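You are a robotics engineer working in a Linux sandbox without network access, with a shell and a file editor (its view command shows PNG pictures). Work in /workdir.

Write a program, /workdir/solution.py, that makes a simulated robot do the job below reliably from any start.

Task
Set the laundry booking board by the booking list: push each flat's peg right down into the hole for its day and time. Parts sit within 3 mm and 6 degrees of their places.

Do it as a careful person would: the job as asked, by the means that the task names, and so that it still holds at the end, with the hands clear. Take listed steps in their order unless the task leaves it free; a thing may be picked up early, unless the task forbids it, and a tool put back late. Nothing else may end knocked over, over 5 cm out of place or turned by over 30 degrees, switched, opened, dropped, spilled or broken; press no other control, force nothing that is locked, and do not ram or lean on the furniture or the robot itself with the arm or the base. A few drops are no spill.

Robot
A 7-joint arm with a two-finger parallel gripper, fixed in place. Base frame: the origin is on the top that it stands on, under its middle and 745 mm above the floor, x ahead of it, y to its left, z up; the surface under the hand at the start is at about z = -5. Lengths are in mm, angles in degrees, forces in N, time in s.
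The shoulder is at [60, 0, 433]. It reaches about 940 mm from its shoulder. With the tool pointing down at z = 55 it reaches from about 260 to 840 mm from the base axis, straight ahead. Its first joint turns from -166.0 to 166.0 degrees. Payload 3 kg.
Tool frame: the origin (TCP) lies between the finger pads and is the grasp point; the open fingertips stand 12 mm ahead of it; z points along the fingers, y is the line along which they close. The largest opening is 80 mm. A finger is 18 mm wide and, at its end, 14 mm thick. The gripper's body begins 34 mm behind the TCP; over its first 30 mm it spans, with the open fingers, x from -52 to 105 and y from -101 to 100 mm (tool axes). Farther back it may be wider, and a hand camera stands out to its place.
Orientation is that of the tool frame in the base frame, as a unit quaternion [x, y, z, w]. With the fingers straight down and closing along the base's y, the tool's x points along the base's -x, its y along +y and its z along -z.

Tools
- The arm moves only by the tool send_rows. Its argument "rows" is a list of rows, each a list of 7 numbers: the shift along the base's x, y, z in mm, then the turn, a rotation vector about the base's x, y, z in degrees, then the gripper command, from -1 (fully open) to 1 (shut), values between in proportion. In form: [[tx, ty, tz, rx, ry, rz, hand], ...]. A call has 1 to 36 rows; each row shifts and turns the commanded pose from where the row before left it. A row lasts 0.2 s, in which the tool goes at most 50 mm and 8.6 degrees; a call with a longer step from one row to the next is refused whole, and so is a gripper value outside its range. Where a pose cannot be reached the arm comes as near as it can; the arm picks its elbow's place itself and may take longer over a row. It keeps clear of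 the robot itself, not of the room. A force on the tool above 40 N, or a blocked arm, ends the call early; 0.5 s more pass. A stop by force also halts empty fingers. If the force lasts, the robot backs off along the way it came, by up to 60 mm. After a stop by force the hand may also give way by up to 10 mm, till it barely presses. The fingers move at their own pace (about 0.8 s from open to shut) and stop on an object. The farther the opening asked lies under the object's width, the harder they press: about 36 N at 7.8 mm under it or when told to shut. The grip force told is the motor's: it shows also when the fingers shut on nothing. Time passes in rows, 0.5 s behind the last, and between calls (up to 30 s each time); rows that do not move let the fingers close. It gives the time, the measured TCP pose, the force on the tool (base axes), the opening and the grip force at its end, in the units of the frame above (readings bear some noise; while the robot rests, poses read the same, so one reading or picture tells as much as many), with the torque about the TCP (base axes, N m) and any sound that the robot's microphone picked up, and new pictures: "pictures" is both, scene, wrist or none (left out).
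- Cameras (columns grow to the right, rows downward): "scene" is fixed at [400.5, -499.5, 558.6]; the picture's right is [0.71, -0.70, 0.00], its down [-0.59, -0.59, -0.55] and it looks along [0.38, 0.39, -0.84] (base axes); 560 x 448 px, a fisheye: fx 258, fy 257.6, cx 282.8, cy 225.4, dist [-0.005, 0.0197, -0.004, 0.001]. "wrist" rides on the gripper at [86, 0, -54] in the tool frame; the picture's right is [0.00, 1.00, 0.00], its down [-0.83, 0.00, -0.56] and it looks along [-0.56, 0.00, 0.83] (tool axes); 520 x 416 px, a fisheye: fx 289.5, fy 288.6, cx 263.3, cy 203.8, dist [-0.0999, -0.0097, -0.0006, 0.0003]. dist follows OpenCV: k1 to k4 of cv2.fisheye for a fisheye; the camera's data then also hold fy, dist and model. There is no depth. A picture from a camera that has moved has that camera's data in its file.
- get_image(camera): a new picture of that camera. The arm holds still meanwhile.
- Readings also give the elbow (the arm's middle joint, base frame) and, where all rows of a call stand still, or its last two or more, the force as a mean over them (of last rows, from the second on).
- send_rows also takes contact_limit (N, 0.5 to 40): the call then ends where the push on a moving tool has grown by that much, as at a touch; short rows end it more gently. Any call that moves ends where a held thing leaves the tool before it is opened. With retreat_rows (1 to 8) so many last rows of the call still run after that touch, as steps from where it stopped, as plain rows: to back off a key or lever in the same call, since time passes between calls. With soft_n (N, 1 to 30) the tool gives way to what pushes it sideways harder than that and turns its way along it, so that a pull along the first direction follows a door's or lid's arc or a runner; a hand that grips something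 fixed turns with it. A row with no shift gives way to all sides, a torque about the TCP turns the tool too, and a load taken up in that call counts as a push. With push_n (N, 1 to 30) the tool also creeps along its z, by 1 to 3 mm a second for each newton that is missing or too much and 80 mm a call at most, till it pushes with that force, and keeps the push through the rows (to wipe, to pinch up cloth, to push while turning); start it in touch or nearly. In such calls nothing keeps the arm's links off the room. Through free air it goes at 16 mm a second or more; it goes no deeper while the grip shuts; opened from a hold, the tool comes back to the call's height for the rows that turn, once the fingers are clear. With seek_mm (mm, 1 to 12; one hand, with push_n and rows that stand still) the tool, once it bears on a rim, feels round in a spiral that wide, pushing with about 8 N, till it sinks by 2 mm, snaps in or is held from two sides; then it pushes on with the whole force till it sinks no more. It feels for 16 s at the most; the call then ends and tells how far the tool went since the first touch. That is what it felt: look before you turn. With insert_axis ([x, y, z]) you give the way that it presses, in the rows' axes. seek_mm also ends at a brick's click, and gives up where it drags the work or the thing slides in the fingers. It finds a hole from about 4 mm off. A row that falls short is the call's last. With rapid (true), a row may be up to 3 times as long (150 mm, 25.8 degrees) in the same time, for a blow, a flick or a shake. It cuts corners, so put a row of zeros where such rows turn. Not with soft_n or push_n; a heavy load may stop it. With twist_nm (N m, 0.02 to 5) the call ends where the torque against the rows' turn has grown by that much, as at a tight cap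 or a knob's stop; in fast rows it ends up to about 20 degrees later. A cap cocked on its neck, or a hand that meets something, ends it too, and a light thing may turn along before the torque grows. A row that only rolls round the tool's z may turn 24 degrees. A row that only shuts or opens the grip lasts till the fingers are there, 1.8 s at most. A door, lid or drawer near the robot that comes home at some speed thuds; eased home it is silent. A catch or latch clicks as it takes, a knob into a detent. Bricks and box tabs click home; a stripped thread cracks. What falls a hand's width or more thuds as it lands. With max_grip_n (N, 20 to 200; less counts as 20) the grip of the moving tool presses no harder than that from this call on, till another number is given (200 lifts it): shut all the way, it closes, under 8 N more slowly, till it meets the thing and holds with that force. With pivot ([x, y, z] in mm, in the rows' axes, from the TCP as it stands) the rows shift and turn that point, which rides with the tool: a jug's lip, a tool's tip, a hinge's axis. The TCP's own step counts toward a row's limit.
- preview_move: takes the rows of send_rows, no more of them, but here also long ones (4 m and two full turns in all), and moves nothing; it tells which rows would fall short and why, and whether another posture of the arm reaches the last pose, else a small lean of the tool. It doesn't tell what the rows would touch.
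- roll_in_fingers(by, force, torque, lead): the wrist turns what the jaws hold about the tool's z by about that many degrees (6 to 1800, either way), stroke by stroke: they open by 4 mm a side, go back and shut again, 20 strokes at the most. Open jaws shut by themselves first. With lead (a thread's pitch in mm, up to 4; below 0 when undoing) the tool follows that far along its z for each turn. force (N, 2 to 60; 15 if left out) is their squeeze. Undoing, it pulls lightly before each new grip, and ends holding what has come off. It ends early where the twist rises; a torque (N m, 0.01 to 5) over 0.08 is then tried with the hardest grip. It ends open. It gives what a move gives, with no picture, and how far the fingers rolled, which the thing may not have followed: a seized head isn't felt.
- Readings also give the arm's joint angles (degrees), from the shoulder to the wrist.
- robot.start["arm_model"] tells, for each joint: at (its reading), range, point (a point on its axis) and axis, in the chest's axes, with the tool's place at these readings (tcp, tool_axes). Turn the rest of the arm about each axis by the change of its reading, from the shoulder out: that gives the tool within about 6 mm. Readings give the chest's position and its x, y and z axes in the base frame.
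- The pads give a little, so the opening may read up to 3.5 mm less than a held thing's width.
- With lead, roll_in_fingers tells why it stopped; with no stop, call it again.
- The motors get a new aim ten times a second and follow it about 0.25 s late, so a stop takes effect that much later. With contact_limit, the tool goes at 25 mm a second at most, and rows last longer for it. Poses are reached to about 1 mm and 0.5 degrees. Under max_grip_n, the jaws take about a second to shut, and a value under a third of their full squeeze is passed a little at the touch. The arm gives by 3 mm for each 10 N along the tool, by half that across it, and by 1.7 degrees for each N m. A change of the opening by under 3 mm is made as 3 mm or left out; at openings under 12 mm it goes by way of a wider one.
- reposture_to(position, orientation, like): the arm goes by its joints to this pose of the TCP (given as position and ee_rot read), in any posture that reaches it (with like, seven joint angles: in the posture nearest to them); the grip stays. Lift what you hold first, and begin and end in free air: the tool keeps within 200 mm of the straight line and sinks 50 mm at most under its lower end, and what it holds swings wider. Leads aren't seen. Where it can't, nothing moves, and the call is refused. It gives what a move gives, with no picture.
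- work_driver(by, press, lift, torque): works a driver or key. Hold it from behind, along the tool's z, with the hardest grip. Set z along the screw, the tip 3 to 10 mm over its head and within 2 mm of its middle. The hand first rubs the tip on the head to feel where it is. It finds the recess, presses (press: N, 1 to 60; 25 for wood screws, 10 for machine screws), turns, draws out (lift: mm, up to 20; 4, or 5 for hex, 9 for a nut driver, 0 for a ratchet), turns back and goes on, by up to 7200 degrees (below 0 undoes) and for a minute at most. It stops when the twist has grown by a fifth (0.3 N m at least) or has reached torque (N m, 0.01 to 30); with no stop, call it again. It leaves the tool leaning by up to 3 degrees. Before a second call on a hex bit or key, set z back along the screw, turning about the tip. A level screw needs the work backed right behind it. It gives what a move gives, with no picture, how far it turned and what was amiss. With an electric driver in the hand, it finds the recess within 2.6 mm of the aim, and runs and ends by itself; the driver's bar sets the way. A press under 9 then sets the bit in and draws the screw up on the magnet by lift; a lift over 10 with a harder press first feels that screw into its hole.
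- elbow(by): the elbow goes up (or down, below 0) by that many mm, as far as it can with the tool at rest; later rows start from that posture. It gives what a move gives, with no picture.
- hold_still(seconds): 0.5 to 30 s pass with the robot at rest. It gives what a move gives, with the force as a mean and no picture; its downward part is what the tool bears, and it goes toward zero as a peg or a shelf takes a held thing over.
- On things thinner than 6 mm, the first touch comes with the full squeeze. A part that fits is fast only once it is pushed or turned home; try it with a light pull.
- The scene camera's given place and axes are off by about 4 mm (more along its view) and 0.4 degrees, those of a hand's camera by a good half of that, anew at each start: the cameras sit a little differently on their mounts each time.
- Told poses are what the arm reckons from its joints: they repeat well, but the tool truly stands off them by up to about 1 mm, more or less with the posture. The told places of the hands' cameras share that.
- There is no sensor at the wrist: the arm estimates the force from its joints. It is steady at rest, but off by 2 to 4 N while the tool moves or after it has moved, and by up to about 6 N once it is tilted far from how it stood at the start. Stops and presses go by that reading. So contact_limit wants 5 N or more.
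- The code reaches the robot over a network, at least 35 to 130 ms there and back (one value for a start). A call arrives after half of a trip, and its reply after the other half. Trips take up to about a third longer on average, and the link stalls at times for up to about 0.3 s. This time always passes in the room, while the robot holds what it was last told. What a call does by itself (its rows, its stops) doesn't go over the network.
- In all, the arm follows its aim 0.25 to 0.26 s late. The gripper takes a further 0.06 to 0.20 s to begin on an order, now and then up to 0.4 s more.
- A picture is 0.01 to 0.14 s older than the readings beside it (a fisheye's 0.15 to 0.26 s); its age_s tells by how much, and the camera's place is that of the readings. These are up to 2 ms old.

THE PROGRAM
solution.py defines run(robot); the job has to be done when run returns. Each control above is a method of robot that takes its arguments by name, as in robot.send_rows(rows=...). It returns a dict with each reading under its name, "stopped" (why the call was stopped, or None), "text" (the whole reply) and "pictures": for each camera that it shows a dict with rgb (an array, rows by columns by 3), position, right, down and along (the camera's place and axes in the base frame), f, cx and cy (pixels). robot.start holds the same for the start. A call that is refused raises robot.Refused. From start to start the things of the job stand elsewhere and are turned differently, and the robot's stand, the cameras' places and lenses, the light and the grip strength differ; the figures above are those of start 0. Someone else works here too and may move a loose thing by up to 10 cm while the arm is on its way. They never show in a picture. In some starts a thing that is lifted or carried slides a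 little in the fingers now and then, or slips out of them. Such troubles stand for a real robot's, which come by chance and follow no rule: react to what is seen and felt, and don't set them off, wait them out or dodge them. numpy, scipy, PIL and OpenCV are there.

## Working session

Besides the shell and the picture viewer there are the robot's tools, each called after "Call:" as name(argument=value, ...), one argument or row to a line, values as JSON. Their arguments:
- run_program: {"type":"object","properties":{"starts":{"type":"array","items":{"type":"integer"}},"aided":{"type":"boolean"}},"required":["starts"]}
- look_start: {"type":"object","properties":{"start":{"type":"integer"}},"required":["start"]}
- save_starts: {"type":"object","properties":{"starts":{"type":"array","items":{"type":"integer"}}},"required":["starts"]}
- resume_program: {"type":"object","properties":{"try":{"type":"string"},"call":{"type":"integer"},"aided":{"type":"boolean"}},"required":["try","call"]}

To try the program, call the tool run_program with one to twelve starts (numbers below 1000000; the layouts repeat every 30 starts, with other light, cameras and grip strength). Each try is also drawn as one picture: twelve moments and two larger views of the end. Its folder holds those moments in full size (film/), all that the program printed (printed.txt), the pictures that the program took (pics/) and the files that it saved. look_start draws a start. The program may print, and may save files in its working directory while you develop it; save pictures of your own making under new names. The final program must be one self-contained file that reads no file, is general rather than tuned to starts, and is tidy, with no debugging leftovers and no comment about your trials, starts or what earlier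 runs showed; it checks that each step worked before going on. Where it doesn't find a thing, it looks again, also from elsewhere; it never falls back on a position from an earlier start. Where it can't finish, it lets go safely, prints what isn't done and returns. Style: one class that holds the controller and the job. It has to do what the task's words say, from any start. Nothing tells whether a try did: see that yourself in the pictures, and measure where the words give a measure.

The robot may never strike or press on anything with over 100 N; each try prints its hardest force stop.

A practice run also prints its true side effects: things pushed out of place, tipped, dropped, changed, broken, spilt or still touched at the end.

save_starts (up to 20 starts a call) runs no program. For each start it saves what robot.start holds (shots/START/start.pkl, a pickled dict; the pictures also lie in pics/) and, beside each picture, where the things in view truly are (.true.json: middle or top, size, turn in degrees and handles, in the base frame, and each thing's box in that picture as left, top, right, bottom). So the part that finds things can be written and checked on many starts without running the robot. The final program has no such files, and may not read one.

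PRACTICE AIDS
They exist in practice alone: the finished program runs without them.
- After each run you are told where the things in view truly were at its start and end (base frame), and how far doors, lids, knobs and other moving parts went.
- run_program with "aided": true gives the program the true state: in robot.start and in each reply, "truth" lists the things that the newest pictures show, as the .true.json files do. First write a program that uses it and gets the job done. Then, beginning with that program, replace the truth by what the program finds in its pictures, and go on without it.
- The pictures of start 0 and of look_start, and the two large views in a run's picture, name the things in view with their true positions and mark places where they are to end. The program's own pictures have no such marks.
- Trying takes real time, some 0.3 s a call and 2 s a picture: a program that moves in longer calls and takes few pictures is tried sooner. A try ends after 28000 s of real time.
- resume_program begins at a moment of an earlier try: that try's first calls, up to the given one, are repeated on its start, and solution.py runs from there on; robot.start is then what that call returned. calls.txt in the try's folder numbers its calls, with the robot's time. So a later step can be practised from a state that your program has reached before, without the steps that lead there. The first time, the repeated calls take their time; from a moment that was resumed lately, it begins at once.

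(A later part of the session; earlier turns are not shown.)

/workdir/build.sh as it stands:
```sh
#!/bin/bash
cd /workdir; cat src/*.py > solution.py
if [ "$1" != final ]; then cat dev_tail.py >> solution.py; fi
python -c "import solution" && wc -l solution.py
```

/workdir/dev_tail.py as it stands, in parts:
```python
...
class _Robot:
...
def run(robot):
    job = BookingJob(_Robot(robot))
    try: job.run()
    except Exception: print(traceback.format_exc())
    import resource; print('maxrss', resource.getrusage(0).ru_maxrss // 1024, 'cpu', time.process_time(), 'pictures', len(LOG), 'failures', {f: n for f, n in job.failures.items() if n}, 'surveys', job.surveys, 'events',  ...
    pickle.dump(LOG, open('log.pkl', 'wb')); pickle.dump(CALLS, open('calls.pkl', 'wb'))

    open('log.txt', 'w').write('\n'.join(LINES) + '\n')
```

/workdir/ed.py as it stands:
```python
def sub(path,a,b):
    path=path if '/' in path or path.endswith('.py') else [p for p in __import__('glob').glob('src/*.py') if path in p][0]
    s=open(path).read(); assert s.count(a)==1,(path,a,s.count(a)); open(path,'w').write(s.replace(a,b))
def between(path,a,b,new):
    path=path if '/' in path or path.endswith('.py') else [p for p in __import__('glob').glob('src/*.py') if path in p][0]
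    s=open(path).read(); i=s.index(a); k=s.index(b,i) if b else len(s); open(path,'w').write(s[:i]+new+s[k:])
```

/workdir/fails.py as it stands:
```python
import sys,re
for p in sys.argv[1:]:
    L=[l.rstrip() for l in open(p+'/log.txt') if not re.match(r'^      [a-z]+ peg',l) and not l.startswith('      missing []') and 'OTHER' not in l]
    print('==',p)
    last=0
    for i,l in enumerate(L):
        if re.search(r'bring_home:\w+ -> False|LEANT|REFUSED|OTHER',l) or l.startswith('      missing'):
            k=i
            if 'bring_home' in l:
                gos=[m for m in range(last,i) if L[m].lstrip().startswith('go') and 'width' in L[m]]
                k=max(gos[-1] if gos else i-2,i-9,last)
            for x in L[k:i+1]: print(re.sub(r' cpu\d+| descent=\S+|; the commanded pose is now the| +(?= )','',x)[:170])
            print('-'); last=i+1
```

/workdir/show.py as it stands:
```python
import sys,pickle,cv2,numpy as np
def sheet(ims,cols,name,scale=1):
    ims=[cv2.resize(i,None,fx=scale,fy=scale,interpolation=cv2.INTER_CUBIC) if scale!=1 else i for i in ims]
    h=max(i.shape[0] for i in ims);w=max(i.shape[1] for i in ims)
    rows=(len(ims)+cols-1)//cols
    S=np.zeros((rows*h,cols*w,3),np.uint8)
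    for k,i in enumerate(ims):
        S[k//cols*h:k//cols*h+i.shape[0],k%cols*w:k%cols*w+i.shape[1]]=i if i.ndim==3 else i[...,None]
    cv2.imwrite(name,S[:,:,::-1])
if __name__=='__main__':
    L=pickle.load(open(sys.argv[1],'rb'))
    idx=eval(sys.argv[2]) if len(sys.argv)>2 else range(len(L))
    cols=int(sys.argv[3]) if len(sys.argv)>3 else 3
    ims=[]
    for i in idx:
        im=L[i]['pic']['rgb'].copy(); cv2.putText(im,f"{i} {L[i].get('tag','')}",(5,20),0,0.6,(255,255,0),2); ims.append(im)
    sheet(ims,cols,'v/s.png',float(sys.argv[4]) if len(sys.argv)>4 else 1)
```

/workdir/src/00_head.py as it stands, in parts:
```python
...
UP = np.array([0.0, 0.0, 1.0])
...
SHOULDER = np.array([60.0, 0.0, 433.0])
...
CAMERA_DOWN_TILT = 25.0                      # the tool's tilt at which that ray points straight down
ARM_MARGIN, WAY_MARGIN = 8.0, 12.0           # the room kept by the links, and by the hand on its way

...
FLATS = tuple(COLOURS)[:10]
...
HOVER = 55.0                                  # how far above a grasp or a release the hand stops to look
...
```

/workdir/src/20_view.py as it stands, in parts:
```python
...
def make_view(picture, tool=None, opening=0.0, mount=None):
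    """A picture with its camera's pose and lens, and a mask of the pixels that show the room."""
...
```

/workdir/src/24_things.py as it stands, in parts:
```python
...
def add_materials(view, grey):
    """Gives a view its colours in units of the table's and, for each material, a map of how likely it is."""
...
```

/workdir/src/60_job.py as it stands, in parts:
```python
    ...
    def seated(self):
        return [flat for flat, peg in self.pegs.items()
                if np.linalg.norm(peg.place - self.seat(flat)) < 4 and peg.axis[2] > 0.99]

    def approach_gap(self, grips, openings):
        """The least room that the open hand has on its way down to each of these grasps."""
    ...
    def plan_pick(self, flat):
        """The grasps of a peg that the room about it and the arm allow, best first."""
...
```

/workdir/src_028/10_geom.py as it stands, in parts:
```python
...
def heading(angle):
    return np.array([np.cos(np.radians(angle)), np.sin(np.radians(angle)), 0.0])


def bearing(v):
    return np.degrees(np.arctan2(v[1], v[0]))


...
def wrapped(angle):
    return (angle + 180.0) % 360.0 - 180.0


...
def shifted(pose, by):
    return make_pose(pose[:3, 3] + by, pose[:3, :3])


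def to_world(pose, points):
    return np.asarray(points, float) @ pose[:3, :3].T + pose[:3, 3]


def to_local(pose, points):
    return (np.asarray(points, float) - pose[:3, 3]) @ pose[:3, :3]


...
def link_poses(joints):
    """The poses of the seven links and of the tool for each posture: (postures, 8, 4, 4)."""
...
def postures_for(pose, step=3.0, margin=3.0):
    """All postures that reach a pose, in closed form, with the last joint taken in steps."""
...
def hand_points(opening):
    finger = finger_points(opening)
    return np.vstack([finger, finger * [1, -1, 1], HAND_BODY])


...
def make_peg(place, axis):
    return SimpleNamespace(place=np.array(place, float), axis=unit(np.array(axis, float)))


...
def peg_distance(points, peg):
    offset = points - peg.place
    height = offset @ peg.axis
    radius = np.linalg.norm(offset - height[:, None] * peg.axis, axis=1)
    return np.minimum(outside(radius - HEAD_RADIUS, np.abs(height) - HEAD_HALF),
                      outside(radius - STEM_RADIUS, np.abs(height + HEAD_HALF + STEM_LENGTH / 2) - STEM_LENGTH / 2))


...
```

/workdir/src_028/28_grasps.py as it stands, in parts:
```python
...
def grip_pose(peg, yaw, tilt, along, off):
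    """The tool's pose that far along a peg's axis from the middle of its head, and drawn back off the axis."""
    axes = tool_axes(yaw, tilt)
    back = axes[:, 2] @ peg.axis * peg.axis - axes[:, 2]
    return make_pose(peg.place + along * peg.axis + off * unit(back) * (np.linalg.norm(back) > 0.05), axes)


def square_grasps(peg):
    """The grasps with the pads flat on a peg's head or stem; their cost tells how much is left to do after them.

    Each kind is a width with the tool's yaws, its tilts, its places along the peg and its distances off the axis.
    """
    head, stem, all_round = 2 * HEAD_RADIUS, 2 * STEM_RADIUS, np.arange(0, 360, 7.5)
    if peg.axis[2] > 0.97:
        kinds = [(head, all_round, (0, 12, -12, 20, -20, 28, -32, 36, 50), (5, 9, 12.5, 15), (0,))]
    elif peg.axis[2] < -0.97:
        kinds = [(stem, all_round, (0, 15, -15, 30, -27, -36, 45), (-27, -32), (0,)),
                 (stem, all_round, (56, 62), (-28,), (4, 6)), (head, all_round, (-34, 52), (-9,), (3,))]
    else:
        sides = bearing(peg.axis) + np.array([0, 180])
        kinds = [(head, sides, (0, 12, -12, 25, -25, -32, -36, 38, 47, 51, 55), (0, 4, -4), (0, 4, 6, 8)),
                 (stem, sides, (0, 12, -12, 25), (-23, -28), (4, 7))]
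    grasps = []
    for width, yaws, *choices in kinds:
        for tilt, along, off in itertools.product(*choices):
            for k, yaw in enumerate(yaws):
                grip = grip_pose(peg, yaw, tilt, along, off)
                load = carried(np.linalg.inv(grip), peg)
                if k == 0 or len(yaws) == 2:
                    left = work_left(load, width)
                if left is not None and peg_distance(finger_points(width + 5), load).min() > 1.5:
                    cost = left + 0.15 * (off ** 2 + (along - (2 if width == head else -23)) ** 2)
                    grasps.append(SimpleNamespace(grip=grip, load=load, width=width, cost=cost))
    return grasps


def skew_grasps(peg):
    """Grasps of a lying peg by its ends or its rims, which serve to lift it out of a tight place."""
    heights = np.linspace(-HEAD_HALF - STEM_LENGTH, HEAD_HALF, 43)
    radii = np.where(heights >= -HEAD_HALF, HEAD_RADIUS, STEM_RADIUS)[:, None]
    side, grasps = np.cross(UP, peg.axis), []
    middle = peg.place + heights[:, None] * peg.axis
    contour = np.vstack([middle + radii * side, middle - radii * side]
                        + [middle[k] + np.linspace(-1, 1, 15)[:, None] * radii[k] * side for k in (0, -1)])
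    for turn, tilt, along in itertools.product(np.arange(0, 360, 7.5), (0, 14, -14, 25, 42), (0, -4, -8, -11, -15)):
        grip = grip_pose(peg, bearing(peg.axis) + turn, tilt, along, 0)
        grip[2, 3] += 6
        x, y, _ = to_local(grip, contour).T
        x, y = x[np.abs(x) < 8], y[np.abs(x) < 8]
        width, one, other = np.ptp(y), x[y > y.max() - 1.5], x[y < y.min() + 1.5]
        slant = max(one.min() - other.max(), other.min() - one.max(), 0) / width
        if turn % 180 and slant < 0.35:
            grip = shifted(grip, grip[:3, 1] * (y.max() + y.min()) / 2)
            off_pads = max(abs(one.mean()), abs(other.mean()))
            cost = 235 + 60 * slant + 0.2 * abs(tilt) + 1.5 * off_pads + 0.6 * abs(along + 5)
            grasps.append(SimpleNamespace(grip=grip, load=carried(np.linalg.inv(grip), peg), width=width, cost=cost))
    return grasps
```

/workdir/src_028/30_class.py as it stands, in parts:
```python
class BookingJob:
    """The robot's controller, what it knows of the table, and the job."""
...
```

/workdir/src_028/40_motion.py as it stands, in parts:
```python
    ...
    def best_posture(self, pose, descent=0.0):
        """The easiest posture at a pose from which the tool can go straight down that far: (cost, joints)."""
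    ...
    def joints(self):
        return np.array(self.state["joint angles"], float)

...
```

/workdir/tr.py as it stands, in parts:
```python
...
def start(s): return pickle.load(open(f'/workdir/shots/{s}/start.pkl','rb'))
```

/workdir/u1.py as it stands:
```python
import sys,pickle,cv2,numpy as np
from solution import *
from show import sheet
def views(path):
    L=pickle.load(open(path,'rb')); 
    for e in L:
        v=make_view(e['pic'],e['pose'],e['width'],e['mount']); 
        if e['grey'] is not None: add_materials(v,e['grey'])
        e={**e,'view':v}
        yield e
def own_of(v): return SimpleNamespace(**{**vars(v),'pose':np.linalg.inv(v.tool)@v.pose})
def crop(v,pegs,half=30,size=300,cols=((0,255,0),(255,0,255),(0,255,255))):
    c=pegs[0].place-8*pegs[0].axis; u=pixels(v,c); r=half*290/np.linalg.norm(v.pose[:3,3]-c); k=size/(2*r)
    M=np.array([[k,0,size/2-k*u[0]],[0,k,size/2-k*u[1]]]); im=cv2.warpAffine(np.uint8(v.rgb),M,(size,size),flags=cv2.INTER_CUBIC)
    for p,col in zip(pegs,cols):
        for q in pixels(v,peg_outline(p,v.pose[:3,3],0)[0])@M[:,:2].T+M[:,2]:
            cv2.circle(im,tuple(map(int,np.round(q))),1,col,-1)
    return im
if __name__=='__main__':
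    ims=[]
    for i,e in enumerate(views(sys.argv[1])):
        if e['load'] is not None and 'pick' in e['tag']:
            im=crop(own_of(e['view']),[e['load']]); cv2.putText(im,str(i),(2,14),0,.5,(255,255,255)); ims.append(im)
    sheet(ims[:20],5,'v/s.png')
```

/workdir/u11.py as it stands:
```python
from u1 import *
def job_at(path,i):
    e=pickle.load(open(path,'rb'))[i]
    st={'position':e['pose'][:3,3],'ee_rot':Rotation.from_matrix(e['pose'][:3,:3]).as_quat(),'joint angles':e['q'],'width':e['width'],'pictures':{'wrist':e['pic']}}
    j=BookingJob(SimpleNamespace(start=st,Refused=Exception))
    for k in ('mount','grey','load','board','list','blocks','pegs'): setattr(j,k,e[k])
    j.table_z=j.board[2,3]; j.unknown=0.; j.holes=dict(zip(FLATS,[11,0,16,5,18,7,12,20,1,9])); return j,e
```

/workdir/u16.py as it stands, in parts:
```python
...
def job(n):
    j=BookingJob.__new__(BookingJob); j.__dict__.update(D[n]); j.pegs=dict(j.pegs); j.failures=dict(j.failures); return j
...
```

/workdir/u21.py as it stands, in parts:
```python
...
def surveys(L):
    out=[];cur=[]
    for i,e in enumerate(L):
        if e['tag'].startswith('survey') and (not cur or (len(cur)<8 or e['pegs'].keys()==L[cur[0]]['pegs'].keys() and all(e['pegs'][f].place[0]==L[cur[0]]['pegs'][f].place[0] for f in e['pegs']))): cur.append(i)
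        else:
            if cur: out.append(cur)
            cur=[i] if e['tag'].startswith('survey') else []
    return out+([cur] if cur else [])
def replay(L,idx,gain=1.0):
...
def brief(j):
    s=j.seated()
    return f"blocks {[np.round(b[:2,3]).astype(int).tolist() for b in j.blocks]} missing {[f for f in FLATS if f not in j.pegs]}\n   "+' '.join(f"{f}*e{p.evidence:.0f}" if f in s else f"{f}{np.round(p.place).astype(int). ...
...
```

```bash
cd /workdir && grep -n -E "survey|missing|bring_home|black" runs/036_start1095/log.txt | cut -c1-170; python fails.py runs/036_start1095 runs/036_start440 runs/036_start1009
```

```text
5:84s p14 survey -> None 
6:      black peg[861.2 123.8   7.9][82 57  0] q0.87 e67 l422 board[-387.  -173.4   13. ]
16:      missing [] blocks [array([288.6, -22.4,  -0. ]), array([-335.1,  -20.1,   -0. ])] cpu22
25:132s p18 bring_home:brown -> True  cpu2
34:164s p22 bring_home:purple -> True  cpu2
43:189s p26 bring_home:blue -> True  cpu2
52:214s p30 bring_home:yellow -> True  cpu2
62:241s p34 bring_home:red -> True  cpu2
71:268s p38 bring_home:white -> True  cpu3
80:297s p42 bring_home:green -> True  cpu2
81:  304s p43 confirm:black -> True peg[861.4 123.7   7.9][81 58  0] q0.94 e81 l150 cpu0
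83:  310s p44 confirm:black -> False None cpu0
84: 310s p44 pick:black -> False  cpu2
85:310s p44 bring_home:black -> False  cpu2
87:346s p53 survey -> None 
94:      black peg[917.9 150.    7.9][83 55  0] q0.83 e60 l276 board[-408.  -232.2   13. ]
98:      missing [] blocks [array([288.9, -22.9,  -0. ]), array([-335. ,  -19.5,   -0. ])] cpu32
123:488s p67 bring_home:orange -> True  cpu9
148:598s p81 bring_home:pink -> True  cpu10
149:637s p89 survey -> None 
158:      black peg[917.2 149.3   7.9][84 54  0] q0.86 e64 l420 board[-408.  -231.3   13. ]
160:      missing [] blocks [array([-334.8,  -19.5,   -0. ]), array([289.4, -22.6,  -0. ])] cpu33
162:735s p104 survey -> None 
171:      black peg[918.  149.6   7.9][86 51  0] q0.83 e63 l584 board[-408.3 -232.1   13. ]
173:      missing [] blocks [array([-334.7,  -19.6,   -0. ]), array([289.3, -22.4,  -0. ])] cpu55
175:846s p119 survey -> None 
183:      black peg[917.7 149.6   7.9][85 52  0] q0.91 e70 l274 board[-408.2 -231.8   13. ]
186:      missing [] blocks [array([-335.1,  -19.2,   -0. ]), array([289. , -22.8,  -0. ])] cpu55
== runs/036_start1095
 go 6 {width=26.0 cost=243.5 gap=4.3 opening=40.0 tilt=25} hang 115
 310s p44 confirm:black -> False None
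 310s p44 pick:black -> False
310s p44 bring_home:black -> False
-
== runs/036_start440
 go 4 {width=16.0 cost=237.6 gap=4.9 opening=30.0 tilt=62} hang -118
 302s p40 confirm:yellow -> True peg[665.2 69.9 3.9][ 0 0 -100] q0.88 e56 l118
 p41 load [-21.9 0. 18.4] -118.0 -> [-22.1 -0.5 18.4] -118.0 q0.43 w15.5
 309s p41 pick:yellow -> True
 go 27 {yaw=100.0 lean=90.0 cost=30.0 tilt=-28}
 p42 load [-22.1 -0.5 18.4] -118.0 -> [-22.1 -0.3 18.6] -118.0 q0.52 w15.5
 320s p43 confirm:yellow -> False None
320s p43 bring_home:yellow -> False
-
 go 16 {width=26.0 cost=137.4 gap=6.1 opening=40.0 tilt=-32} hang 58
 505s p67 confirm:pink -> True peg[503.5 203.7 6.9][-14 99 0] q0.81 e70 l123
 p68 load [0.8 0. 8.9] 58.0 -> [-1.4 0.4 8.7] 58.0 q0.82 w24.8
 511s p68 pick:pink -> True
 ! 241 reposture_to {} the held thing left the tool [500.3 260.2 68.7] [-0.1 -3.9 -1.9] 0.0
 go 40 None
 p68 load [-1.4 0.4 8.7] 58.0 -> LOST w0.0
522s p68 bring_home:pink -> False
-
 go 2 {width=26.0 cost=188.2 gap=1.9 opening=32.0 tilt=-25} hang 65
 792s p103 confirm:pink -> True peg[474.1 201.5 6.9][ 98 -19 0] q0.78 e68 l128
 792s p103 pick:pink -> False
792s p103 bring_home:pink -> False
-
 go 2 {width=26.0 cost=216.2 gap=1.6 opening=32.0 tilt=-25} hang 65
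 812s p105 confirm:pink -> True peg[474.2 201.6 6.9][ 98 -19 0] q0.80 e71 l128
 812s p105 pick:pink -> False
812s p105 bring_home:pink -> False
-
== runs/036_start1009
 go 40 {width=26.0 cost=19.2 gap=7.0 opening=40.0 tilt=0} hang 0
 488s p71 confirm:pink -> True peg[ 88.2 530.9 27.6][ 0 0 100] q0.79 e72 l132
 p72 load [0. 0. 5.] 0.0 -> [-1. 0.1 5. ] 0.0 q0.83 w25.3
 494s p72 pick:pink -> True
 ! 255 reposture_to {} the held thing left the tool [228.2 515. 92.7] [-0.9 2.1 0.3] 0.0
 go 29 None
 p72 load [-1. 0.1 5. ] 0.0 -> LOST w0.0
497s p72 bring_home:pink -> False
-
 go 39 {width=26.0 cost=15.1 gap=7.0 opening=40.0 tilt=0} hang 0
 616s p88 confirm:pink -> True peg[ 41.2 448.8 27.6][ 0 0 100] q0.78 e71 l132
 ! 316 send_rows {} stopped in row 4: the held thing left the tool; the commande [ 40.7 448.8 88. ] [-1.4 1.6 0.9] 0.0
 p88 load [0. 0. 5.] 0.0 -> LOST w0.0
 623s p88 pick:pink -> False
623s p88 bring_home:pink -> False
-
 go 26 {width=26.0 cost=16.4 gap=7.0 opening=40.0 tilt=0} hang 0
 736s p104 confirm:pink -> True peg[ 63.6 425.7 27.6][ 0 0 100] q0.81 e74 l132
 ! 376 send_rows {} stopped in row 4: the held thing left the tool; the commande [ 63.5 424.8 87.9] [0.5 0.5 0.4] 0.0
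 p104 load [0. 0. 5.] 0.0 -> LOST w0.0
 743s p104 pick:pink -> False
743s p104 bring_home:pink -> False
-
 go 5 {width=26.0 cost=137.6 gap=6.2 opening=40.0 tilt=51} hang -39
 859s p120 confirm:pink -> True peg[ 62.9 428.7 8.6][94 34 0] q0.97 e87 l152
 p121 load [-6.2 0. 5. ] -39.0 -> [-7.4 -0.2 5. ] -39.0 q0.81 w25.0
 866s p121 pick:pink -> True
 ! 437 reposture_to {} the held thing left the tool [ 63.3 433.6 160.3] [0. 0.3 2.9] 0.0
 go 40 None
 p121 load [-7.4 -0.2 5. ] -39.0 -> LOST w0.0
872s p121 bring_home:pink -> False
-
```

```bash
cd /workdir && cat u15.py u16.py | head -70; python - <<'E'
import json,glob,numpy as np
out=[]
for s in range(1020,1050):
    T=[]
    for c in ('scene','wrist'):
        t=json.load(open(f'shots/{s}/pics/000_{c}.true.json')); T+=t if isinstance(t,list) else list(t.values())[0]
    d=sorted({(round(float(np.hypot(t['centre'][0]-60,t['centre'][1]))),t['name'][:3],t['centre'][2]) for t in T if t['name'].endswith('peg')})[::-1]
    if d[0][0]>760: print(s%30,[x for x in d if x[0]>760])
E
```

```text
from u11 import *
import collections
np.set_printoptions(precision=1, suppress=True, linewidth=200)
def setup(path,i=-1):
    L=list(views(path)); j,e=job_at(path,i)
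    j.views=[x['view'] for x in L if 'survey' in x['tag']][-8:]; j.map_table(j.views); return j
def why(j,flat):
    peg=j.pegs[flat]; print(flat,peg.place,peg.axis,'in list',to_local(j.list,peg.place),'beyond',j.beyond_table(peg.place[None]),'stand',stand_distance(peg.place[None]+[0,0,60]))
    G=square_grasps(peg)+(skew_grasps(peg) if abs(peg.axis[2])<0.2 else [])
    gaps=j.approach_gap([g.grip for g in G],[g.width+6 for g in G])
    print(len(G),'grasps; free',(gaps>1.2).sum())
    for k in np.argsort(-gaps)[:14]:
        g=G[k]; P=shifted(g.grip,HOVER*UP); Q=postures_for(P); Q0=postures_for(g.grip)
        print(f"gap {gaps[k]:.1f} w{g.width:.0f} yaw {bearing(g.grip[:3,0]):.0f} tilt {np.degrees(np.arcsin(g.grip[2,0])):.0f} cost {g.cost:.0f} postures {len(Q)} {len(Q0)} armgap {j.arm_gap(Q).max() if len(Q) else 0:.0f} {j.arm_gap(Q0).max() if len(Q0) else 0:.0f}", j.best_posture(P,HOVER))
if __name__=='__main__':
    why(setup('runs/026_start156/log.pkl'),'brown')
    why(setup('runs/026_start148/log.pkl'),'black')
from u15 import *
import glob,re,os,time
if not os.path.exists('v/layouts.pkl'):
    D={}
    for p in sorted(glob.glob('runs/02[3-6]*/log.pkl')):
        n=int(re.search(r'start(\d+)',p).group(1))%30
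        L=pickle.load(open(p,'rb'))
        idx=[i for i,x in enumerate(L) if 'pick' in x['tag']]
        if not idx: continue
        i=idx[0]; j,e=job_at(p,i)
        V=[add_materials(make_view(x['pic'],x['pose'],x['width'],x['mount']),x['grey']) for x in L[:i] if 'survey' in x['tag']]
        j.map_table(V); j.robot=None; j.state={k:v for k,v in j.state.items() if k!='pictures'}
        D[n]=vars(j)
    pickle.dump(D,open('v/layouts.pkl','wb'))
D=pickle.load(open('v/layouts.pkl','rb'))
def job(n):
    j=BookingJob.__new__(BookingJob); j.__dict__.update(D[n]); j.pegs=dict(j.pegs); j.failures=dict(j.failures); return j
def cases(n,count):
    r=np.random.default_rng(n); out=[]
    while len(out)<count:
        j=job(n); f=list(j.pegs)[r.integers(len(j.pegs))]; p=j.pegs[f].place.copy()
        if r.random()<0.3: p=p+(j.seat(f)-p)*r.random()
        p=p+heading(r.uniform(0,360))*r.uniform(0,100)
        j.pegs={o:make_peg(j.seat(o),UP) for o in FLATS if o!=f and r.random()<0.5}
        g=j.ground(p[None])[0]
        if g<0 or j.beyond_table(p[None])[0]>-15: continue
        k=r.choice(3,p=[.55,.25,.2]); h,ax=[(13,heading(r.uniform(0,360))),(32,UP),(10,-UP)][k]
        peg=make_peg([p[0],p[1],j.table_z+g+h],ax)
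        pts=np.vstack([peg_points(peg),peg.place-np.outer(np.arange(-10,32,4),ax)])
        if j.distances(pts).min()<-0.3: continue
        if g>0 and (j.ground(np.vstack([circle(peg.place,UP,7,8)]))!=g).any(): continue
        j.pegs[f]=peg; out.append((n,f,dict(j.pegs)))
    return out
def describe(j,f):
    peg=j.pegs[f]; P=peg.place[None]*[1,1,0]+j.table_z*UP+10*UP
    kind='lying' if abs(peg.axis[2])<.5 else 'up' if peg.axis[2]>0 else 'inv'
    return f"{kind} z{peg.place[2]-j.table_z:.0f} board{to_local(j.board,peg.place)[:2]} yaw{wrapped(bearing(peg.axis)-bearing(j.board[:3,0])):.0f} dboard {box_distance(P,j.board,BOARD_SIZE)[0]:.0f} dblock {min(box_distance(P,b,BLOCK_SIZE)[0] for b in j.blocks):.0f} list{to_local(j.list,peg.place)[:2]} dlist {list_distance(P,j.list)[0]:.0f} stand {stand_distance(P+78*UP)[0]:.0f} reach {np.linalg.norm((peg.place-SHOULDER)[:2]):.0f}"
if __name__=='__main__':
    print(sorted(D)); bad=[]; t=time.time(); N=0
    for n in sorted(D):
        for c in cases(n,int(sys.argv[1])):
            j=job(n); j.pegs=dict(c[2]); N+=1
            if not j.plan_pick(c[1]): bad.append(c); print(n,describe(j,c[1]),flush=True)
    print(len(bad),'of',N,time.time()-t); pickle.dump(bad,open('v/bad.pkl','wb'))Traceback (most recent call last):
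  File "<stdin>", line 6, in <module>
TypeError: 'float' object is not iterable
```

```bash
cd /workdir && cat > u28.py <<'E'
from u16 import *
if __name__=='__main__':
    far=[]
    for n in sorted(D):
        j=job(n); d=[(round(float(np.linalg.norm((p.place-SHOULDER)[:2]))),f,round(p.axis[2])) for f,p in j.pegs.items()]
        if max(d)[0]>750: far.append((n,[x for x in d if x[0]>750]))
    print(far)
    j=job(15); j.off_table=j.off_table*0-100
    for name,h,ax in [('up',32,UP),('inv',10,-UP)]+[(f'lying{a}',13,heading(9+a)) for a in (0,24,45,70,90,120,150,180)]:
        last=None
        for r in range(830,900,4):
            j.pegs={'black':make_peg(SHOULDER*[1,1,0]+r*heading(9)+(j.table_z+h)*UP,ax)}
            o=j.plan_pick('black')
            if o: last=(r,round(o[0].cost),o[0].width)
            elif last and r>last[0]+8: break
        print(name,last,flush=True)
E
python u28.py
```

```text
[(1, [(770, 'black', 1)]), (4, [(786, 'white', 1)]), (8, [(791, 'black', 1)]), (9, [(795, 'green', 1), (773, 'black', 1), (821, 'red', 1), (789, 'brown', 1)]), (10, [(847, 'black', -1)]), (11, [(832, 'black', -1)]), (14, [(769, 'black', 1)]), (15, [(810, 'black', 0)]), (16, [(764, 'pink', 1), (833, 'white', 1)]), (17, [(800, 'green', -1)]), (18, [(801, 'black', 0)]), (19, [(779, 'black', 0)]), (20, [(767, 'blue', -1)]), (23, [(810, 'black', 0)]), (24, [(780, 'black', 0)]), (27, [(814, 'black', -1)]), (28, [(771, 'pink', 1), (785, 'orange', 1), (753, 'purple', 1), (826, 'white', 1)])]
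up (854, 137, 26.0)
inv (854, 246, 16.0)
lying0 (862, 248, 16.0)
lying24 (850, 288, np.float64(27.47440689455228))
lying45 (850, 289, np.float64(28.99635716002468))
lying70 (846, 300, np.float64(46.104830301368864))
lying90 (838, 285, np.float64(46.839292445094046))
lying120 (834, 279, np.float64(44.381734214276726))
lying150 (834, 284, np.float64(46.87306695889954))
lying180 (846, 249, 26.0)
```

```bash
cd /workdir && python - <<'E'
import glob,re,numpy as np
n=0
for p in sorted(glob.glob('runs/0[23]*/log.txt')):
    pos={}; n+=1; first=True
    for l in open(p):
        m=re.search(r'pick:(\w+) -> True',l)
        if m: pos.pop(m.group(1),None); continue
        m=re.match(r'^      (\w+) peg\[([^\]]*)\]\[([^\]]*)\]',l) or re.search(r'confirm:(\w+) -> True peg\[([^\]]*)\]\[([^\]]*)\]',l)
        if m:
            f=m.group(1); q=np.array(m.group(2).split(),float); a=np.array(m.group(3).split(),float)
            if f in pos and 30<np.linalg.norm(q-pos[f][0])<125 and a@pos[f][1]>9000:
                r=lambda v:np.hypot(v[0]-60,v[1]); print(p[5:-8],f,f'{np.linalg.norm(q-pos[f][0]):.0f}',f'r {r(pos[f][0]):.0f}->{r(q):.0f}',int(a[2]),q[2])
            pos[f]=(q,a)
print(n)
E
```

```text
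023_start63 pink 45 r 526->560 0 7.9
029_start440 blue 64 r 768->830 -100 5.1
029_start440 pink 30 r 390->391 100 57.1
029_start440 white 108 r 394->501 100 37.1
036_start1095 black 62 r 811->871 0 7.9
43
```

```bash
cd /workdir && python - <<'E'
from u21 import *
np.set_printoptions(precision=0,suppress=True,linewidth=200)
for d,t0,t1,peg in (('036_start1095',300,312,make_peg([861.4,123.7,7.9],[81,58,0])),('029_start440',410,430,make_peg([667,-470,5],-UP))):
    C=pickle.load(open(f'runs/{d}/calls.pkl','rb'))
    for n,c in enumerate(C):
        if c[3] is None or not t0<=c[7]<=t1: continue
        P=link_poses(np.linspace(c[2],c[3],30))[:,-1]
        g=min(peg_distance(to_world(p,hand_points(c[6])),peg).min() for p in P)
        print(n+1,c[0],np.round(c[4]),np.array(c[5]),c[6],c[7],c[8][-12:],round(g),np.array(c[3]),np.array(c[1].get('like',0)))
    print()
E
sed -n 109,114p runs/029_start440/log.txt; python show.py runs/036_start1095/log.pkl "[42,43]" 2
```

```text
147 reposture_to [697. 220. 110.] [-0.  1.  0.] 35.2 302.0 k/pick:black 161 [  20.   47.   -1.  104.   -4.   18. -176.] [  19.   47.   -0.  104.   -5.   17. -175.]
148 reposture_to [806. 125. 132.] [1. 2. 0.] 35.2 304.0 k/pick:black 106 [  14.   54.   -5.   92.   -5.   10. -164.] [  14.   54.   -5.   92.   -5.   10. -164.]
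149 reposture_to [821. 167.  73.] [ 1. -0.  0.] 35.2 307.4 k/pick:black 46 [  -0.   68.   15.   75.  -22.   19. -180.] [   0.   67.   14.   75.  -19.   19. -182.]
150 reposture_to [864. 127.  69.] [-0.  1.  1.] 35.2 308.8 k/pick:black 31 [ -13.   80.   33.   60.  -33.   27. -200.] [ -13.   80.   33.   59.  -33.   27. -200.]
151 send_rows [864. 126.  69.] [0. 1. 1.] 40.0 310.5 k/pick:black 37 [ -13.   81.   33.   59.  -33.   27. -200.] 0

184 reposture_to [ 573. -329.  244.] [-0. -0.  1.] 27.7 414.6 ue/pick:blue 228 [-36.  30.  -2. 104.  25.  61.  47.] [-36.  30.  -2. 104.  25.  60.  47.]
185 reposture_to [ 614. -421.  192.] [-2. -0.  1.] 27.7 416.7 ue/pick:blue 145 [-40.  46.  -2.  85.  30.  57.  60.] [-41.  46.  -2.  85.  29.  57.  60.]
186 reposture_to [ 625. -505.  130.] [-0.  0.  0.] 27.7 418.0 ue/pick:blue 93 [-44.  62.  -4.  67.  36.  55.  72.] [-45.  62.  -2.  67.  34.  54.  73.]
187 reposture_to [ 615. -489.  100.] [2. 0. 1.] 27.7 420.6 ue/pick:blue 56 [-39.  64.  -7.  66.  21.  55.  51.] [-40.  64.  -6.  66.  19.  55.  51.]
188 reposture_to [ 608. -481.   80.] [-0. -1. -0.] 27.7 421.9 ue/pick:blue 37 [-35.  66.  -8.  65.   4.  56.  30.] [-35.  66.  -7.  66.   3.  55.  31.]
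189 reposture_to [ 607. -478.   70.] [ 0. -2. -1.] 27.7 423.2 ue/pick:blue 34 [-31.  68.  -9.  65. -14.  55.  10.] [-31.  68.  -9.  65. -14.  55.  10.]
190 reposture_to [ 616. -478.   69.] [ 1. -3. -3.] 27.7 424.4 ue/pick:blue 36 [-26.  70. -13.  65. -28.  55. -12.] [-27.  70. -11.  65. -30.  55. -11.]
191 reposture_to [ 636. -476.   76.] [ 1. -4. -4.] 27.7 425.7 ue/pick:blue 37 [-21.  72. -15.  64. -44.  55. -33.] [-22.  71. -13.  64. -46.  55. -32.]
192 reposture_to [ 668. -466.   88.] [ 1. -6. -3.] 27.7 427.0 ue/pick:blue 34 [-16.  74. -18.  64. -60.  54. -53.] [-18.  73. -15.  64. -63.  56. -53.]
193 send_rows [ 668. -466.   88.] [ 1. -6. -3.] 30.7 428.3 ue/pick:blue 38 [-16.  74. -18.  64. -60.  54. -53.] 0

  418s p62 confirm:blue -> True peg[ 667.5 -470.2    5.1][   0    0 -100] q0.92 e68 l132 cpu0
  go 4 {width=16.0 cost=246.3 gap=4.9 opening=30.0 descent=55.0 tilt=62} hang -118
  428s p63 confirm:blue -> False None cpu0
 428s p63 pick:blue -> False  cpu1
428s p63 bring_home:blue -> False  cpu1
 467s p72 find_list -> view  cpu2
```

View /workdir/v/s.png

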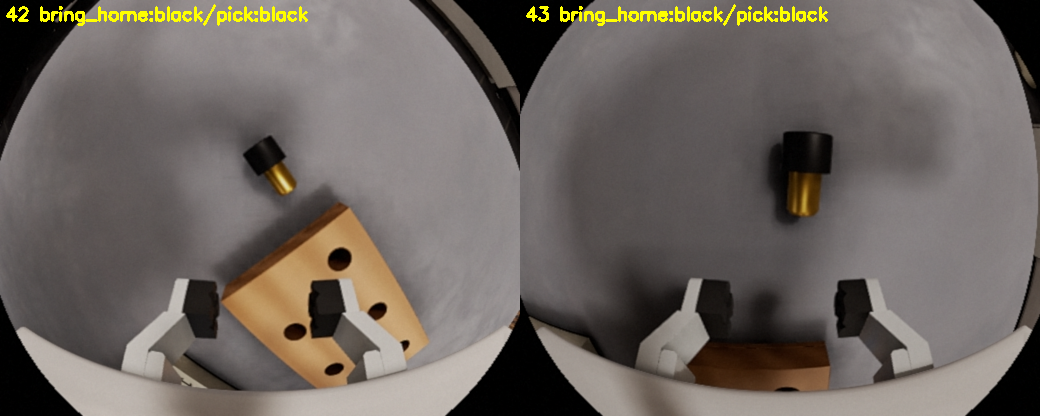

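```bash
cd /workdir && cat > e6.py <<'E'
from ed import *
sub('28_grasps','''        kinds = [(head, all_round, (0, 12, -12, 20, -20, 28, -32, 36, 50), (5, 9, 12.5, 15), (0,))]
''','''        kinds = [(head, all_round, (0, 12, -12, 20, -20, 28, -32, 36, 50), (5, 9, 12.5, 15), (0,)),
                 (head, all_round, (STRETCH_TILT,), (7,), (5, 8, 10))]
''')
sub('28_grasps','''                 (stem, all_round, (56, 62), (-28,), (4, 6)), (head, all_round, (-34, 52), (-9,), (3,))]
''','''                 (stem, all_round, (56, 62), (-28,), (4, 6)), (head, all_round, (-34, 52), (-9,), (3,)),
                 (stem, all_round, (STRETCH_TILT,), (-29,), (5, 8, 10))]
''')
sub('28_grasps','''                 (stem, sides, (0, 12, -12, 25), (-23, -28), (4, 7))]
''','''                 (stem, sides, (0, 12, -12, 25), (-23, -28), (4, 7)),
                 (stem, sides[:1], (STRETCH_TILT,), (-28, -33, -37), (5,)),
                 (head, sides[1:], (STRETCH_TILT,), (9, 14), (5,))]
''')
between('28_grasps','''    for turn, tilt, along in itertools.product(np.arange''','''        width, one, other''','''    ways = [*itertools.product(np.arange(0, 360, 7.5), (0, 14, -14, 25, STRETCH_TILT), (0, -4, -8, -11, -15)),
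            *itertools.product(np.arange(-37.5, 38, 7.5), (STRETCH_TILT,), (-22, -28, -33, -37)),
            *itertools.product(np.arange(150, 211, 7.5), (STRETCH_TILT,), (5, 10))]
    for turn, tilt, along in ways:
        grip = grip_pose(peg, bearing(peg.axis) + turn, tilt, along, 0)
        grip[2, 3] += 6
        x, y, z = to_local(grip, contour).T
        between_pads = (np.abs(x) < 8) & (z < 12)
        x, y = x[between_pads], y[between_pads]
''')
sub('00_head','''ARM_MARGIN, WAY''','''STRETCH_TILT = 42.0                          # the tool's tilt at which the arm reaches farthest over the table
ARM_MARGIN, WAY''')
E
python e6.py; ./build.sh; python u28.py | tail -10
```

```text
1863 solution.py
up (862, 142, 26.0)
inv (862, 263, 16.0)
lying0 (874, 296, np.float64(18.60890684381293))
lying24 (870, 281, 16.0)
lying45 (862, 351, np.float64(20.139640573271713))
lying70 (846, 300, np.float64(46.104830301368864))
lying90 (838, 285, np.float64(46.839292445094046))
lying120 (834, 279, np.float64(44.381734214276726))
lying150 (834, 284, np.float64(46.87306695889954))
lying180 (846, 249, 26.0)
```

```bash
cd /workdir && cat > u29.py <<'E'
from u16 import *
j=job(15); j.off_table=j.off_table*0-100
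for a,r in ((180,852),(150,846),(24,871)):
    peg=make_peg(SHOULDER*[1,1,0]+r*heading(9)+(j.table_z+13)*UP,heading(9+a)); j.pegs={'black':peg}
    G=[g for g in square_grasps(peg)+skew_grasps(peg) if abs(np.degrees(np.arcsin(g.grip[2,0]))-42)<1 and abs(wrapped(bearing(g.grip[:3,0])-9))<12]
    gaps=j.approach_gap([g.grip for g in G],[g.width+9 for g in G])
    print(a,r)
    for g,gap in zip(G,gaps):
        d=np.linalg.norm(g.grip[:3,3]-SHOULDER)
        if d<948: print(f"  gap {gap:.1f} w{g.width:.0f} yaw {bearing(g.grip[:3,0]):.0f} d {d:.0f} load {g.load.place} cost {g.cost:.0f} postures {len(postures_for(g.grip))}", j.best_posture(shifted(g.grip,HOVER*UP),HOVER) is not None)
E
python u29.py
```

```text
180 852
  gap 1.3 w26 yaw 9 d 942 load [3.3 0.  9.7] cost 221 postures 0 False
  gap -3.1 w26 yaw 9 d 937 load [ 7.1  0.  13.1] cost 133 postures 15 True
  gap -3.0 w28 yaw 1 d 945 load [-0.3 -0.1  7.8] cost 253 postures 0 False
  gap -3.0 w27 yaw 1 d 940 load [ 3.4 -0.5 11.1] cost 253 postures 5 True
  gap 4.1 w28 yaw 16 d 945 load [-0.3  0.1  7.8] cost 253 postures 0 False
  gap 4.1 w27 yaw 16 d 940 load [ 3.4  0.5 11.1] cost 253 postures 2 False
150 846
  gap -3.0 w32 yaw 1 d 944 load [-4.   0.   4.5] cost 260 postures 0 False
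  gap -0.8 w31 yaw 1 d 947 load [-6.8 -0.6  2. ] cost 255 postures 0 False
  gap 3.1 w33 yaw 9 d 944 load [-4.   0.   4.5] cost 254 postures 0 False
  gap 2.4 w33 yaw 9 d 947 load [-6.6 -0.8  2.1] cost 255 postures 0 False
  gap 1.8 w35 yaw 16 d 944 load [-4.  -1.1  4.5] cost 262 postures 0 False
  gap 1.8 w37 yaw 16 d 947 load [-6.4 -2.3  2.3] cost 266 postures 0 False
  gap -3.0 w32 yaw 1 d 940 load [-0.6  0.   7.5] cost 258 postures 8 True
  gap -3.0 w31 yaw 1 d 936 load [ 2.9  0.6 10.6] cost 257 postures 17 True
  gap 0.1 w33 yaw 9 d 940 load [-0.8 -0.   7.4] cost 252 postures 7 False
  gap -3.0 w33 yaw 9 d 936 load [ 2.4  0.  10.3] cost 257 postures 17 True
24 871
  gap 1.3 w30 yaw 3 d 944 load [14.  -7.8 20.7] cost 271 postures 0 False
  gap -3.0 w22 yaw 3 d 940 load [ 17.2 -12.   23.6] cost 266 postures 8 True
  gap -3.0 w20 yaw 3 d 937 load [ 19.8 -13.   25.9] cost 267 postures 16 True
  gap -1.9 w22 yaw 10 d 943 load [15.2 -8.6 21.8] cost 275 postures 0 False
  gap 2.3 w20 yaw 10 d 939 load [18.6 -9.6 24.9] cost 267 postures 10 False
  gap -1.4 w19 yaw 10 d 936 load [ 21.4 -10.3  27.3] cost 267 postures 14 True
  gap 3.7 w26 yaw 18 d 948 load [11.8 -2.2 18.7] cost 276 postures 0 False
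  gap -0.3 w20 yaw 18 d 943 load [16.1 -6.1 22.6] cost 269 postures 0 False
  gap 2.0 w19 yaw 18 d 939 load [19.7 -6.7 25.8] cost 263 postures 3 False
  gap 0.6 w18 yaw 18 d 936 load [22.5 -7.2 28.4] cost 266 postures 6 False
```

```bash
cd /workdir && cat > u30.py <<'E'
from u21 import *
L=pickle.load(open('runs/036_start1095/log.pkl','rb')); A=surveys(L)
j=replay(L,A[2]); print(brief(j))
for o in j.plan_pick('black')[:5]: print(round(o.cost),o.width,o.gap,o.opening,o.load.place.round(1),o.load.axis.round(2),o.joints.round())
E
python u30.py; grep -n get_image runs/036_start1095/calls.txt | awk '$2>590 && $2<645'
```

```text
blocks [[715, 53], [280, 501]] missing []
   red*e83 yellow*e77 blue*e81 green*e86 white*e42 orange*e73 black[917,149,8]a0.0e64 pink*e65 purple*e81 brown*e74
280 16.0 3.060086637034817 30.0 [24.2  0.  28.5] [ 0.7 -0.   0.7] [ 12.  79.  -2.  53.  66.  17. 100.]
388:388 597.6 s get_image
392:392 612.2 s get_image
396:396 617.1 s get_image
399:399 620.8 s get_image
402:402 623.8 s get_image
405:405 626.8 s get_image
408:408 629.9 s get_image
411:411 633.1 s get_image
414:414 637.2 s get_image
```

```bash
cd /workdir && python - <<'E'
from ed import *
sub('dev_tail.py','''    job = BookingJob(_Robot(robot))
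''','''    wrapped_robot = _Robot(robot)
    if 'scene' not in robot.start.get('pictures', {}):
        wrapped_robot.start = {**robot.start, 'pictures': {c: robot.get_image(camera=c)['pictures'][c] for c in ('scene', 'wrist')}}
    job = BookingJob(wrapped_robot)
''')
E
./build.sh
```

```text
1866 solution.py
```

Call:
resume_program(
  try="036_start1095",
  call=388,
)

```text
start 1095: the program ran to its end; ended at 702 s after 49 calls; force stops 0; side effects: none; picture: runs/037_start1095/film.png
truly, at the start (base frame, mm): booking board middle [467.0, 279.0, 11.0], turned 135.0 degrees; red booking peg middle [684.0, -12.0, 24.0], turned 128.0 degrees; yellow booking peg middle [352.0, 513.0, 24.0], turned 125.0 degrees; blue booking peg middle [722.0, 99.0, 24.0], turned 128.0 degrees; green booking peg middle [736.0, 28.0, 24.0], turned 128.0 degrees; white booking peg middle [235.0, 509.0, 24.0], turned 125.0 degrees; orange booking peg middle [160.0, 367.0, 16.0], turned 102.0 degrees; black booking peg middle [853.0, 118.0, 8.0], turned -55.0 degrees; pink booking peg middle [255.0, 657.0, 16.0], turned 59.0 degrees; purple booking peg middle [299.0, 476.0, 24.0], turned 125.0 degrees; brown booking peg middle [593.0, 61.0, 16.0], turned -22.0 degrees; beige peg block middle [280.0, 502.0, 10.0], turned 125.0 degrees; booking list middle [324.0, 98.0, 128.0], turned 134.0 degrees
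truly, at the end (base frame, mm): booking board middle [467.0, 279.0, 11.0], turned 135.0 degrees; red booking peg middle [501.0, 355.0, 26.0], turned 170.0 degrees; yellow booking peg middle [520.0, 180.0, 26.0], turned 110.0 degrees; blue booking peg middle [398.0, 382.0, 26.0], turned 171.0 degrees; green booking peg middle [565.0, 289.0, 26.0], turned 160.0 degrees; white booking peg middle [327.0, 376.0, 26.0], turned 98.0 degrees; orange booking peg middle [494.0, 283.0, 26.0], turned 58.0 degrees; black booking peg middle [909.0, 144.0, 8.0], turned 122.0 degrees; pink booking peg middle [404.0, 453.0, 26.0], turned -158.0 degrees; purple booking peg middle [559.0, 218.0, 26.0], turned 75.0 degrees; brown booking peg middle [423.0, 279.0, 26.0], turned 11.0 degrees; used mug middle [82.0, -303.0, 45.0], turned 155.0 degrees
Stopped: the board was not found
Not done: these pegs are not in their holes: red, yellow, blue, green, white, orange, black, pink, purple, brown
maxrss 145 cpu 56.766882762 pictures 17 failures {} surveys 0 events {}
```

```bash
cd /workdir && python - <<'E'
from ed import *
sub('dev_tail.py','''    job = BookingJob(wrapped_robot)
''','''    job = BookingJob(wrapped_robot)
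    if robot.start['time_s'] > 5: job.seated = lambda: BookingJob.seated(job) if job.board is not None else FLATS
''')
E
./build.sh
```

```text
1867 solution.py
```

Call:
resume_program(
  try="036_start1095",
  call=388,
)

```text
start 1095: the program ran to its end; ended at 1002 s after 242 calls; force stops 0; side effects: none; picture: runs/038_start1095/film.png
truly, at the start (base frame, mm): booking board middle [467.0, 279.0, 11.0], turned 135.0 degrees; red booking peg middle [684.0, -12.0, 24.0], turned 128.0 degrees; yellow booking peg middle [352.0, 513.0, 24.0], turned 125.0 degrees; blue booking peg middle [722.0, 99.0, 24.0], turned 128.0 degrees; green booking peg middle [736.0, 28.0, 24.0], turned 128.0 degrees; white booking peg middle [235.0, 509.0, 24.0], turned 125.0 degrees; orange booking peg middle [160.0, 367.0, 16.0], turned 102.0 degrees; black booking peg middle [853.0, 118.0, 8.0], turned -55.0 degrees; pink booking peg middle [255.0, 657.0, 16.0], turned 59.0 degrees; purple booking peg middle [299.0, 476.0, 24.0], turned 125.0 degrees; brown booking peg middle [593.0, 61.0, 16.0], turned -22.0 degrees; beige peg block middle [280.0, 502.0, 10.0], turned 125.0 degrees; booking list middle [324.0, 98.0, 128.0], turned 134.0 degrees
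truly, at the end (base frame, mm): booking board middle [467.0, 279.0, 11.0], turned 135.0 degrees; red booking peg middle [501.0, 355.0, 26.0], turned 170.0 degrees; yellow booking peg middle [520.0, 180.0, 26.0], turned 110.0 degrees; blue booking peg middle [398.0, 382.0, 26.0], turned 171.0 degrees; green booking peg middle [565.0, 289.0, 26.0], turned 160.0 degrees; white booking peg middle [327.0, 376.0, 26.0], turned 98.0 degrees; orange booking peg middle [494.0, 283.0, 26.0], turned 58.0 degrees; black booking peg middle [391.0, 312.0, 26.0], turned -20.0 degrees; pink booking peg middle [404.0, 453.0, 26.0], turned -158.0 degrees; purple booking peg middle [559.0, 218.0, 26.0], turned 75.0 degrees; brown booking peg middle [423.0, 279.0, 26.0], turned 11.0 degrees; beige peg block middle [280.0, 502.0, 10.0], turned 125.0 degrees; booking list middle [324.0, 98.0, 128.0], turned 134.0 degrees
The board is set by the list.
maxrss 307 cpu 132.659005292 pictures 53 failures {'black': 1} surveys 3 events {'repo:the held thing left the tool; ': 1}
```

```bash
cd /workdir && grep -v "^      [a-z]* peg" runs/038_start1095/log.txt | cut -c1-190; sed -n 1,14p runs/036_start440/log.txt >/dev/null; grep -n "yellow" runs/036_start440/log.txt | head -12 | cut -c1-150
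```

```text
611s p1 find_board -> view  cpu10
624s p2 find_list -> view  cpu2
689s p10 calibrate -> [8: view] z -4.2 mount [ 86.7   0.4 -56.7] cpu7
689s p10 read_list -> None  cpu0
 726s p19 find_list -> view  cpu2
726s p19 survey -> None 
      missing [] blocks [array([289. , -22.1,   0. ]), array([-334.9,  -19.4,    0. ])] cpu29
  762s p20 confirm:black -> True peg[917.6 149.4   8.8][84 54  0] q0.95 e82 l150 cpu0
  go 2 {width=16.0 cost=283.7 gap=3.1 opening=30.0 descent=55.0 tilt=42} hang 132
  790s p21 confirm:black -> True peg[917.4 149.5   8.8][85 53  0] q0.90 e74 l149 cpu0
  p22 load [21.2  0.  25.8] 132.0 -> [21.3  0.6 25.9] 132.0 q0.79 w15.6
 797s p22 pick:black -> True  cpu10
  go 13 {yaw=60.0 lean=-95.0 cost=31.3 descent=40.0 tilt=37} 
  p23 load [21.3  0.6 25.9] 132.0 -> [21.2  0.6 26.1] 132.0 q0.79 w15.6
   809s p24 confirm:black -> True peg[ 609.7 -124.4    8.8][52 85  0] q0.87 e69 l149 cpu0
  811s p25 confirm:black -> True peg[ 609.7 -123.8    8.8][50 86  0] q0.90 e75 l150 cpu0
  go 8 {width=26.0 cost=137.9 gap=6.2 opening=40.0 descent=55.0 tilt=51} hang -39
  821s p26 confirm:black -> True peg[ 610.3 -123.9    8.8][51 86  0] q0.91 e78 l152 cpu0
  p27 load [-6.2  0.   5. ] -39.0 -> [-5.5  0.2  5.1] -39.0 q0.86 w24.8
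 828s p27 pick:black -> True  cpu3
    ! 116 reposture_to {} the held thing left the tool; the commanded pose is now the   [ 593.9 -128.1   61.1] [-0.3  3.3 -0.8] 0.0
  go 10 None 
  p27 load [-5.5  0.2  5.1] -39.0 -> LOST w0.0
831s p27 bring_home:black -> False  cpu14
856s p35 survey -> None 
      missing [] blocks [array([289.6, -22.2,   0. ]), array([-334.7,  -20.1,    0. ])] cpu27
  886s p36 confirm:black -> True peg[ 571.8 -138.2    8.8][47 88  0] q0.94 e80 l150 cpu0
  go 5 {width=26.0 cost=130.9 gap=4.2 opening=40.0 descent=55.0 tilt=51} hang -39
  891s p37 confirm:black -> True peg[ 572.2 -138.1    8.8][47 88  0] q0.90 e75 l149 cpu0
  p38 load [-2.1  0.   6.9] -39.0 -> [-1.8  0.3  6.9] -39.0 q0.88 w24.8
 897s p38 pick:black -> True  cpu2
  go 24 {yaw=280.0 lean=0.0 cost=20.5 descent=40.0 tilt=-39} 
  p39 load [-1.8  0.3  6.9] -39.0 -> [-1.9  0.2  8. ] -39.0 q0.82 w24.8
   912s p40 confirm:black -> True peg[ 610.2 -123.7   27.8][  0   0 100] q0.82 e63 l147 cpu0
  920s p41 confirm:black -> True peg[ 610.  -122.7   27.8][  0   0 100] q0.93 e63 l82 cpu0
  go 38 {width=26.0 cost=14.6 gap=7.0 opening=40.0 descent=55.0 tilt=0} hang 0
  925s p42 confirm:black -> True peg[ 610.2 -122.8   27.8][  0   0 100] q0.76 e68 l132 cpu0
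  p43 load [0. 0. 5.] 0.0 -> [-0.8  0.   5. ] 0.0 q0.84 w24.8
 932s p43 pick:black -> True  cpu2
  p44 load [-0.8  0.   5. ] 0.0 -> [-0.8 -0.   5.2] 0.0 q0.81 w24.8
    ! 169 send_rows {'contact_limit': 8.0} stopped in row 19: the force on the tool changed by as much   [391.4 310.   43.1] [-0.1  1.6  0.9] 24.8
  945s p44 push_home -> True depth 21.9 cpu0
   948s p45 confirm:black -> True peg[390.6 310.5  37.8][  0   0 100] q0.89 e88 l97 cpu0
948s p45 bring_home:black -> True  cpu5
975s p53 survey -> None 
      missing [] blocks [array([289.4, -22.2,   0. ]), array([-334.9,  -19.3,    0. ])] cpu28
9:      yellow peg[666.1  68.7   3.9][   0    0 -100] q0.89 e64 l520 board[ 288.4 -176.1   10. ]
71:  297s p39 confirm:yellow -> True peg[666.   69.    3.9][   0    0 -100] q0.85 e60 l132 cpu0
73:  302s p40 confirm:yellow -> True peg[665.2  69.9   3.9][   0    0 -100] q0.88 e56 l118 cpu0
75: 309s p41 pick:yellow -> True  cpu2
78:   320s p43 confirm:yellow -> False None cpu0
79:320s p43 bring_home:yellow -> False  cpu3
87:      yellow peg[675.3  52.4   6.9][ 18 -98   0] q0.77 e60 l591 board[ 272.5 -186.1   13. ]
136:      yellow peg[675.5  52.7   6.9][ 17 -98   0] q0.77 e59 l586 board[ 272.9 -186.3   13. ]
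164:  705s p92 confirm:yellow -> True peg[675.4  52.1   6.9][ 18 -98   0] q0.87 e70 l150 cpu0
166:  715s p93 confirm:yellow -> True peg[674.7  54.1   6.9][ 19 -98   0] q0.58 e43 l128 cpu0
168: 722s p94 pick:yellow -> True  cpu4
171:   738s p96 confirm:yellow -> True peg[411.8 304.4  25.9][  0   0 100] q0.89 e62 l85 cpu0
```

```bash
cd /workdir && python - <<'E'
from u1 import *
import pickle
L=pickle.load(open('runs/036_start440/log.pkl','rb'))
e=L[42]; v=add_materials(make_view(e['pic'],e['pose'],e['width'],e['mount']),e['grey'])
p=e['pegs']['yellow']; print(p.place,p.axis)
sheet([e['pic']['rgb'],crop(v,[p],half=50,size=416)],2,'v/s.png')
E
```

```text
[669.1  50.3   6.9] [ 0.2 -1.   0. ]
```

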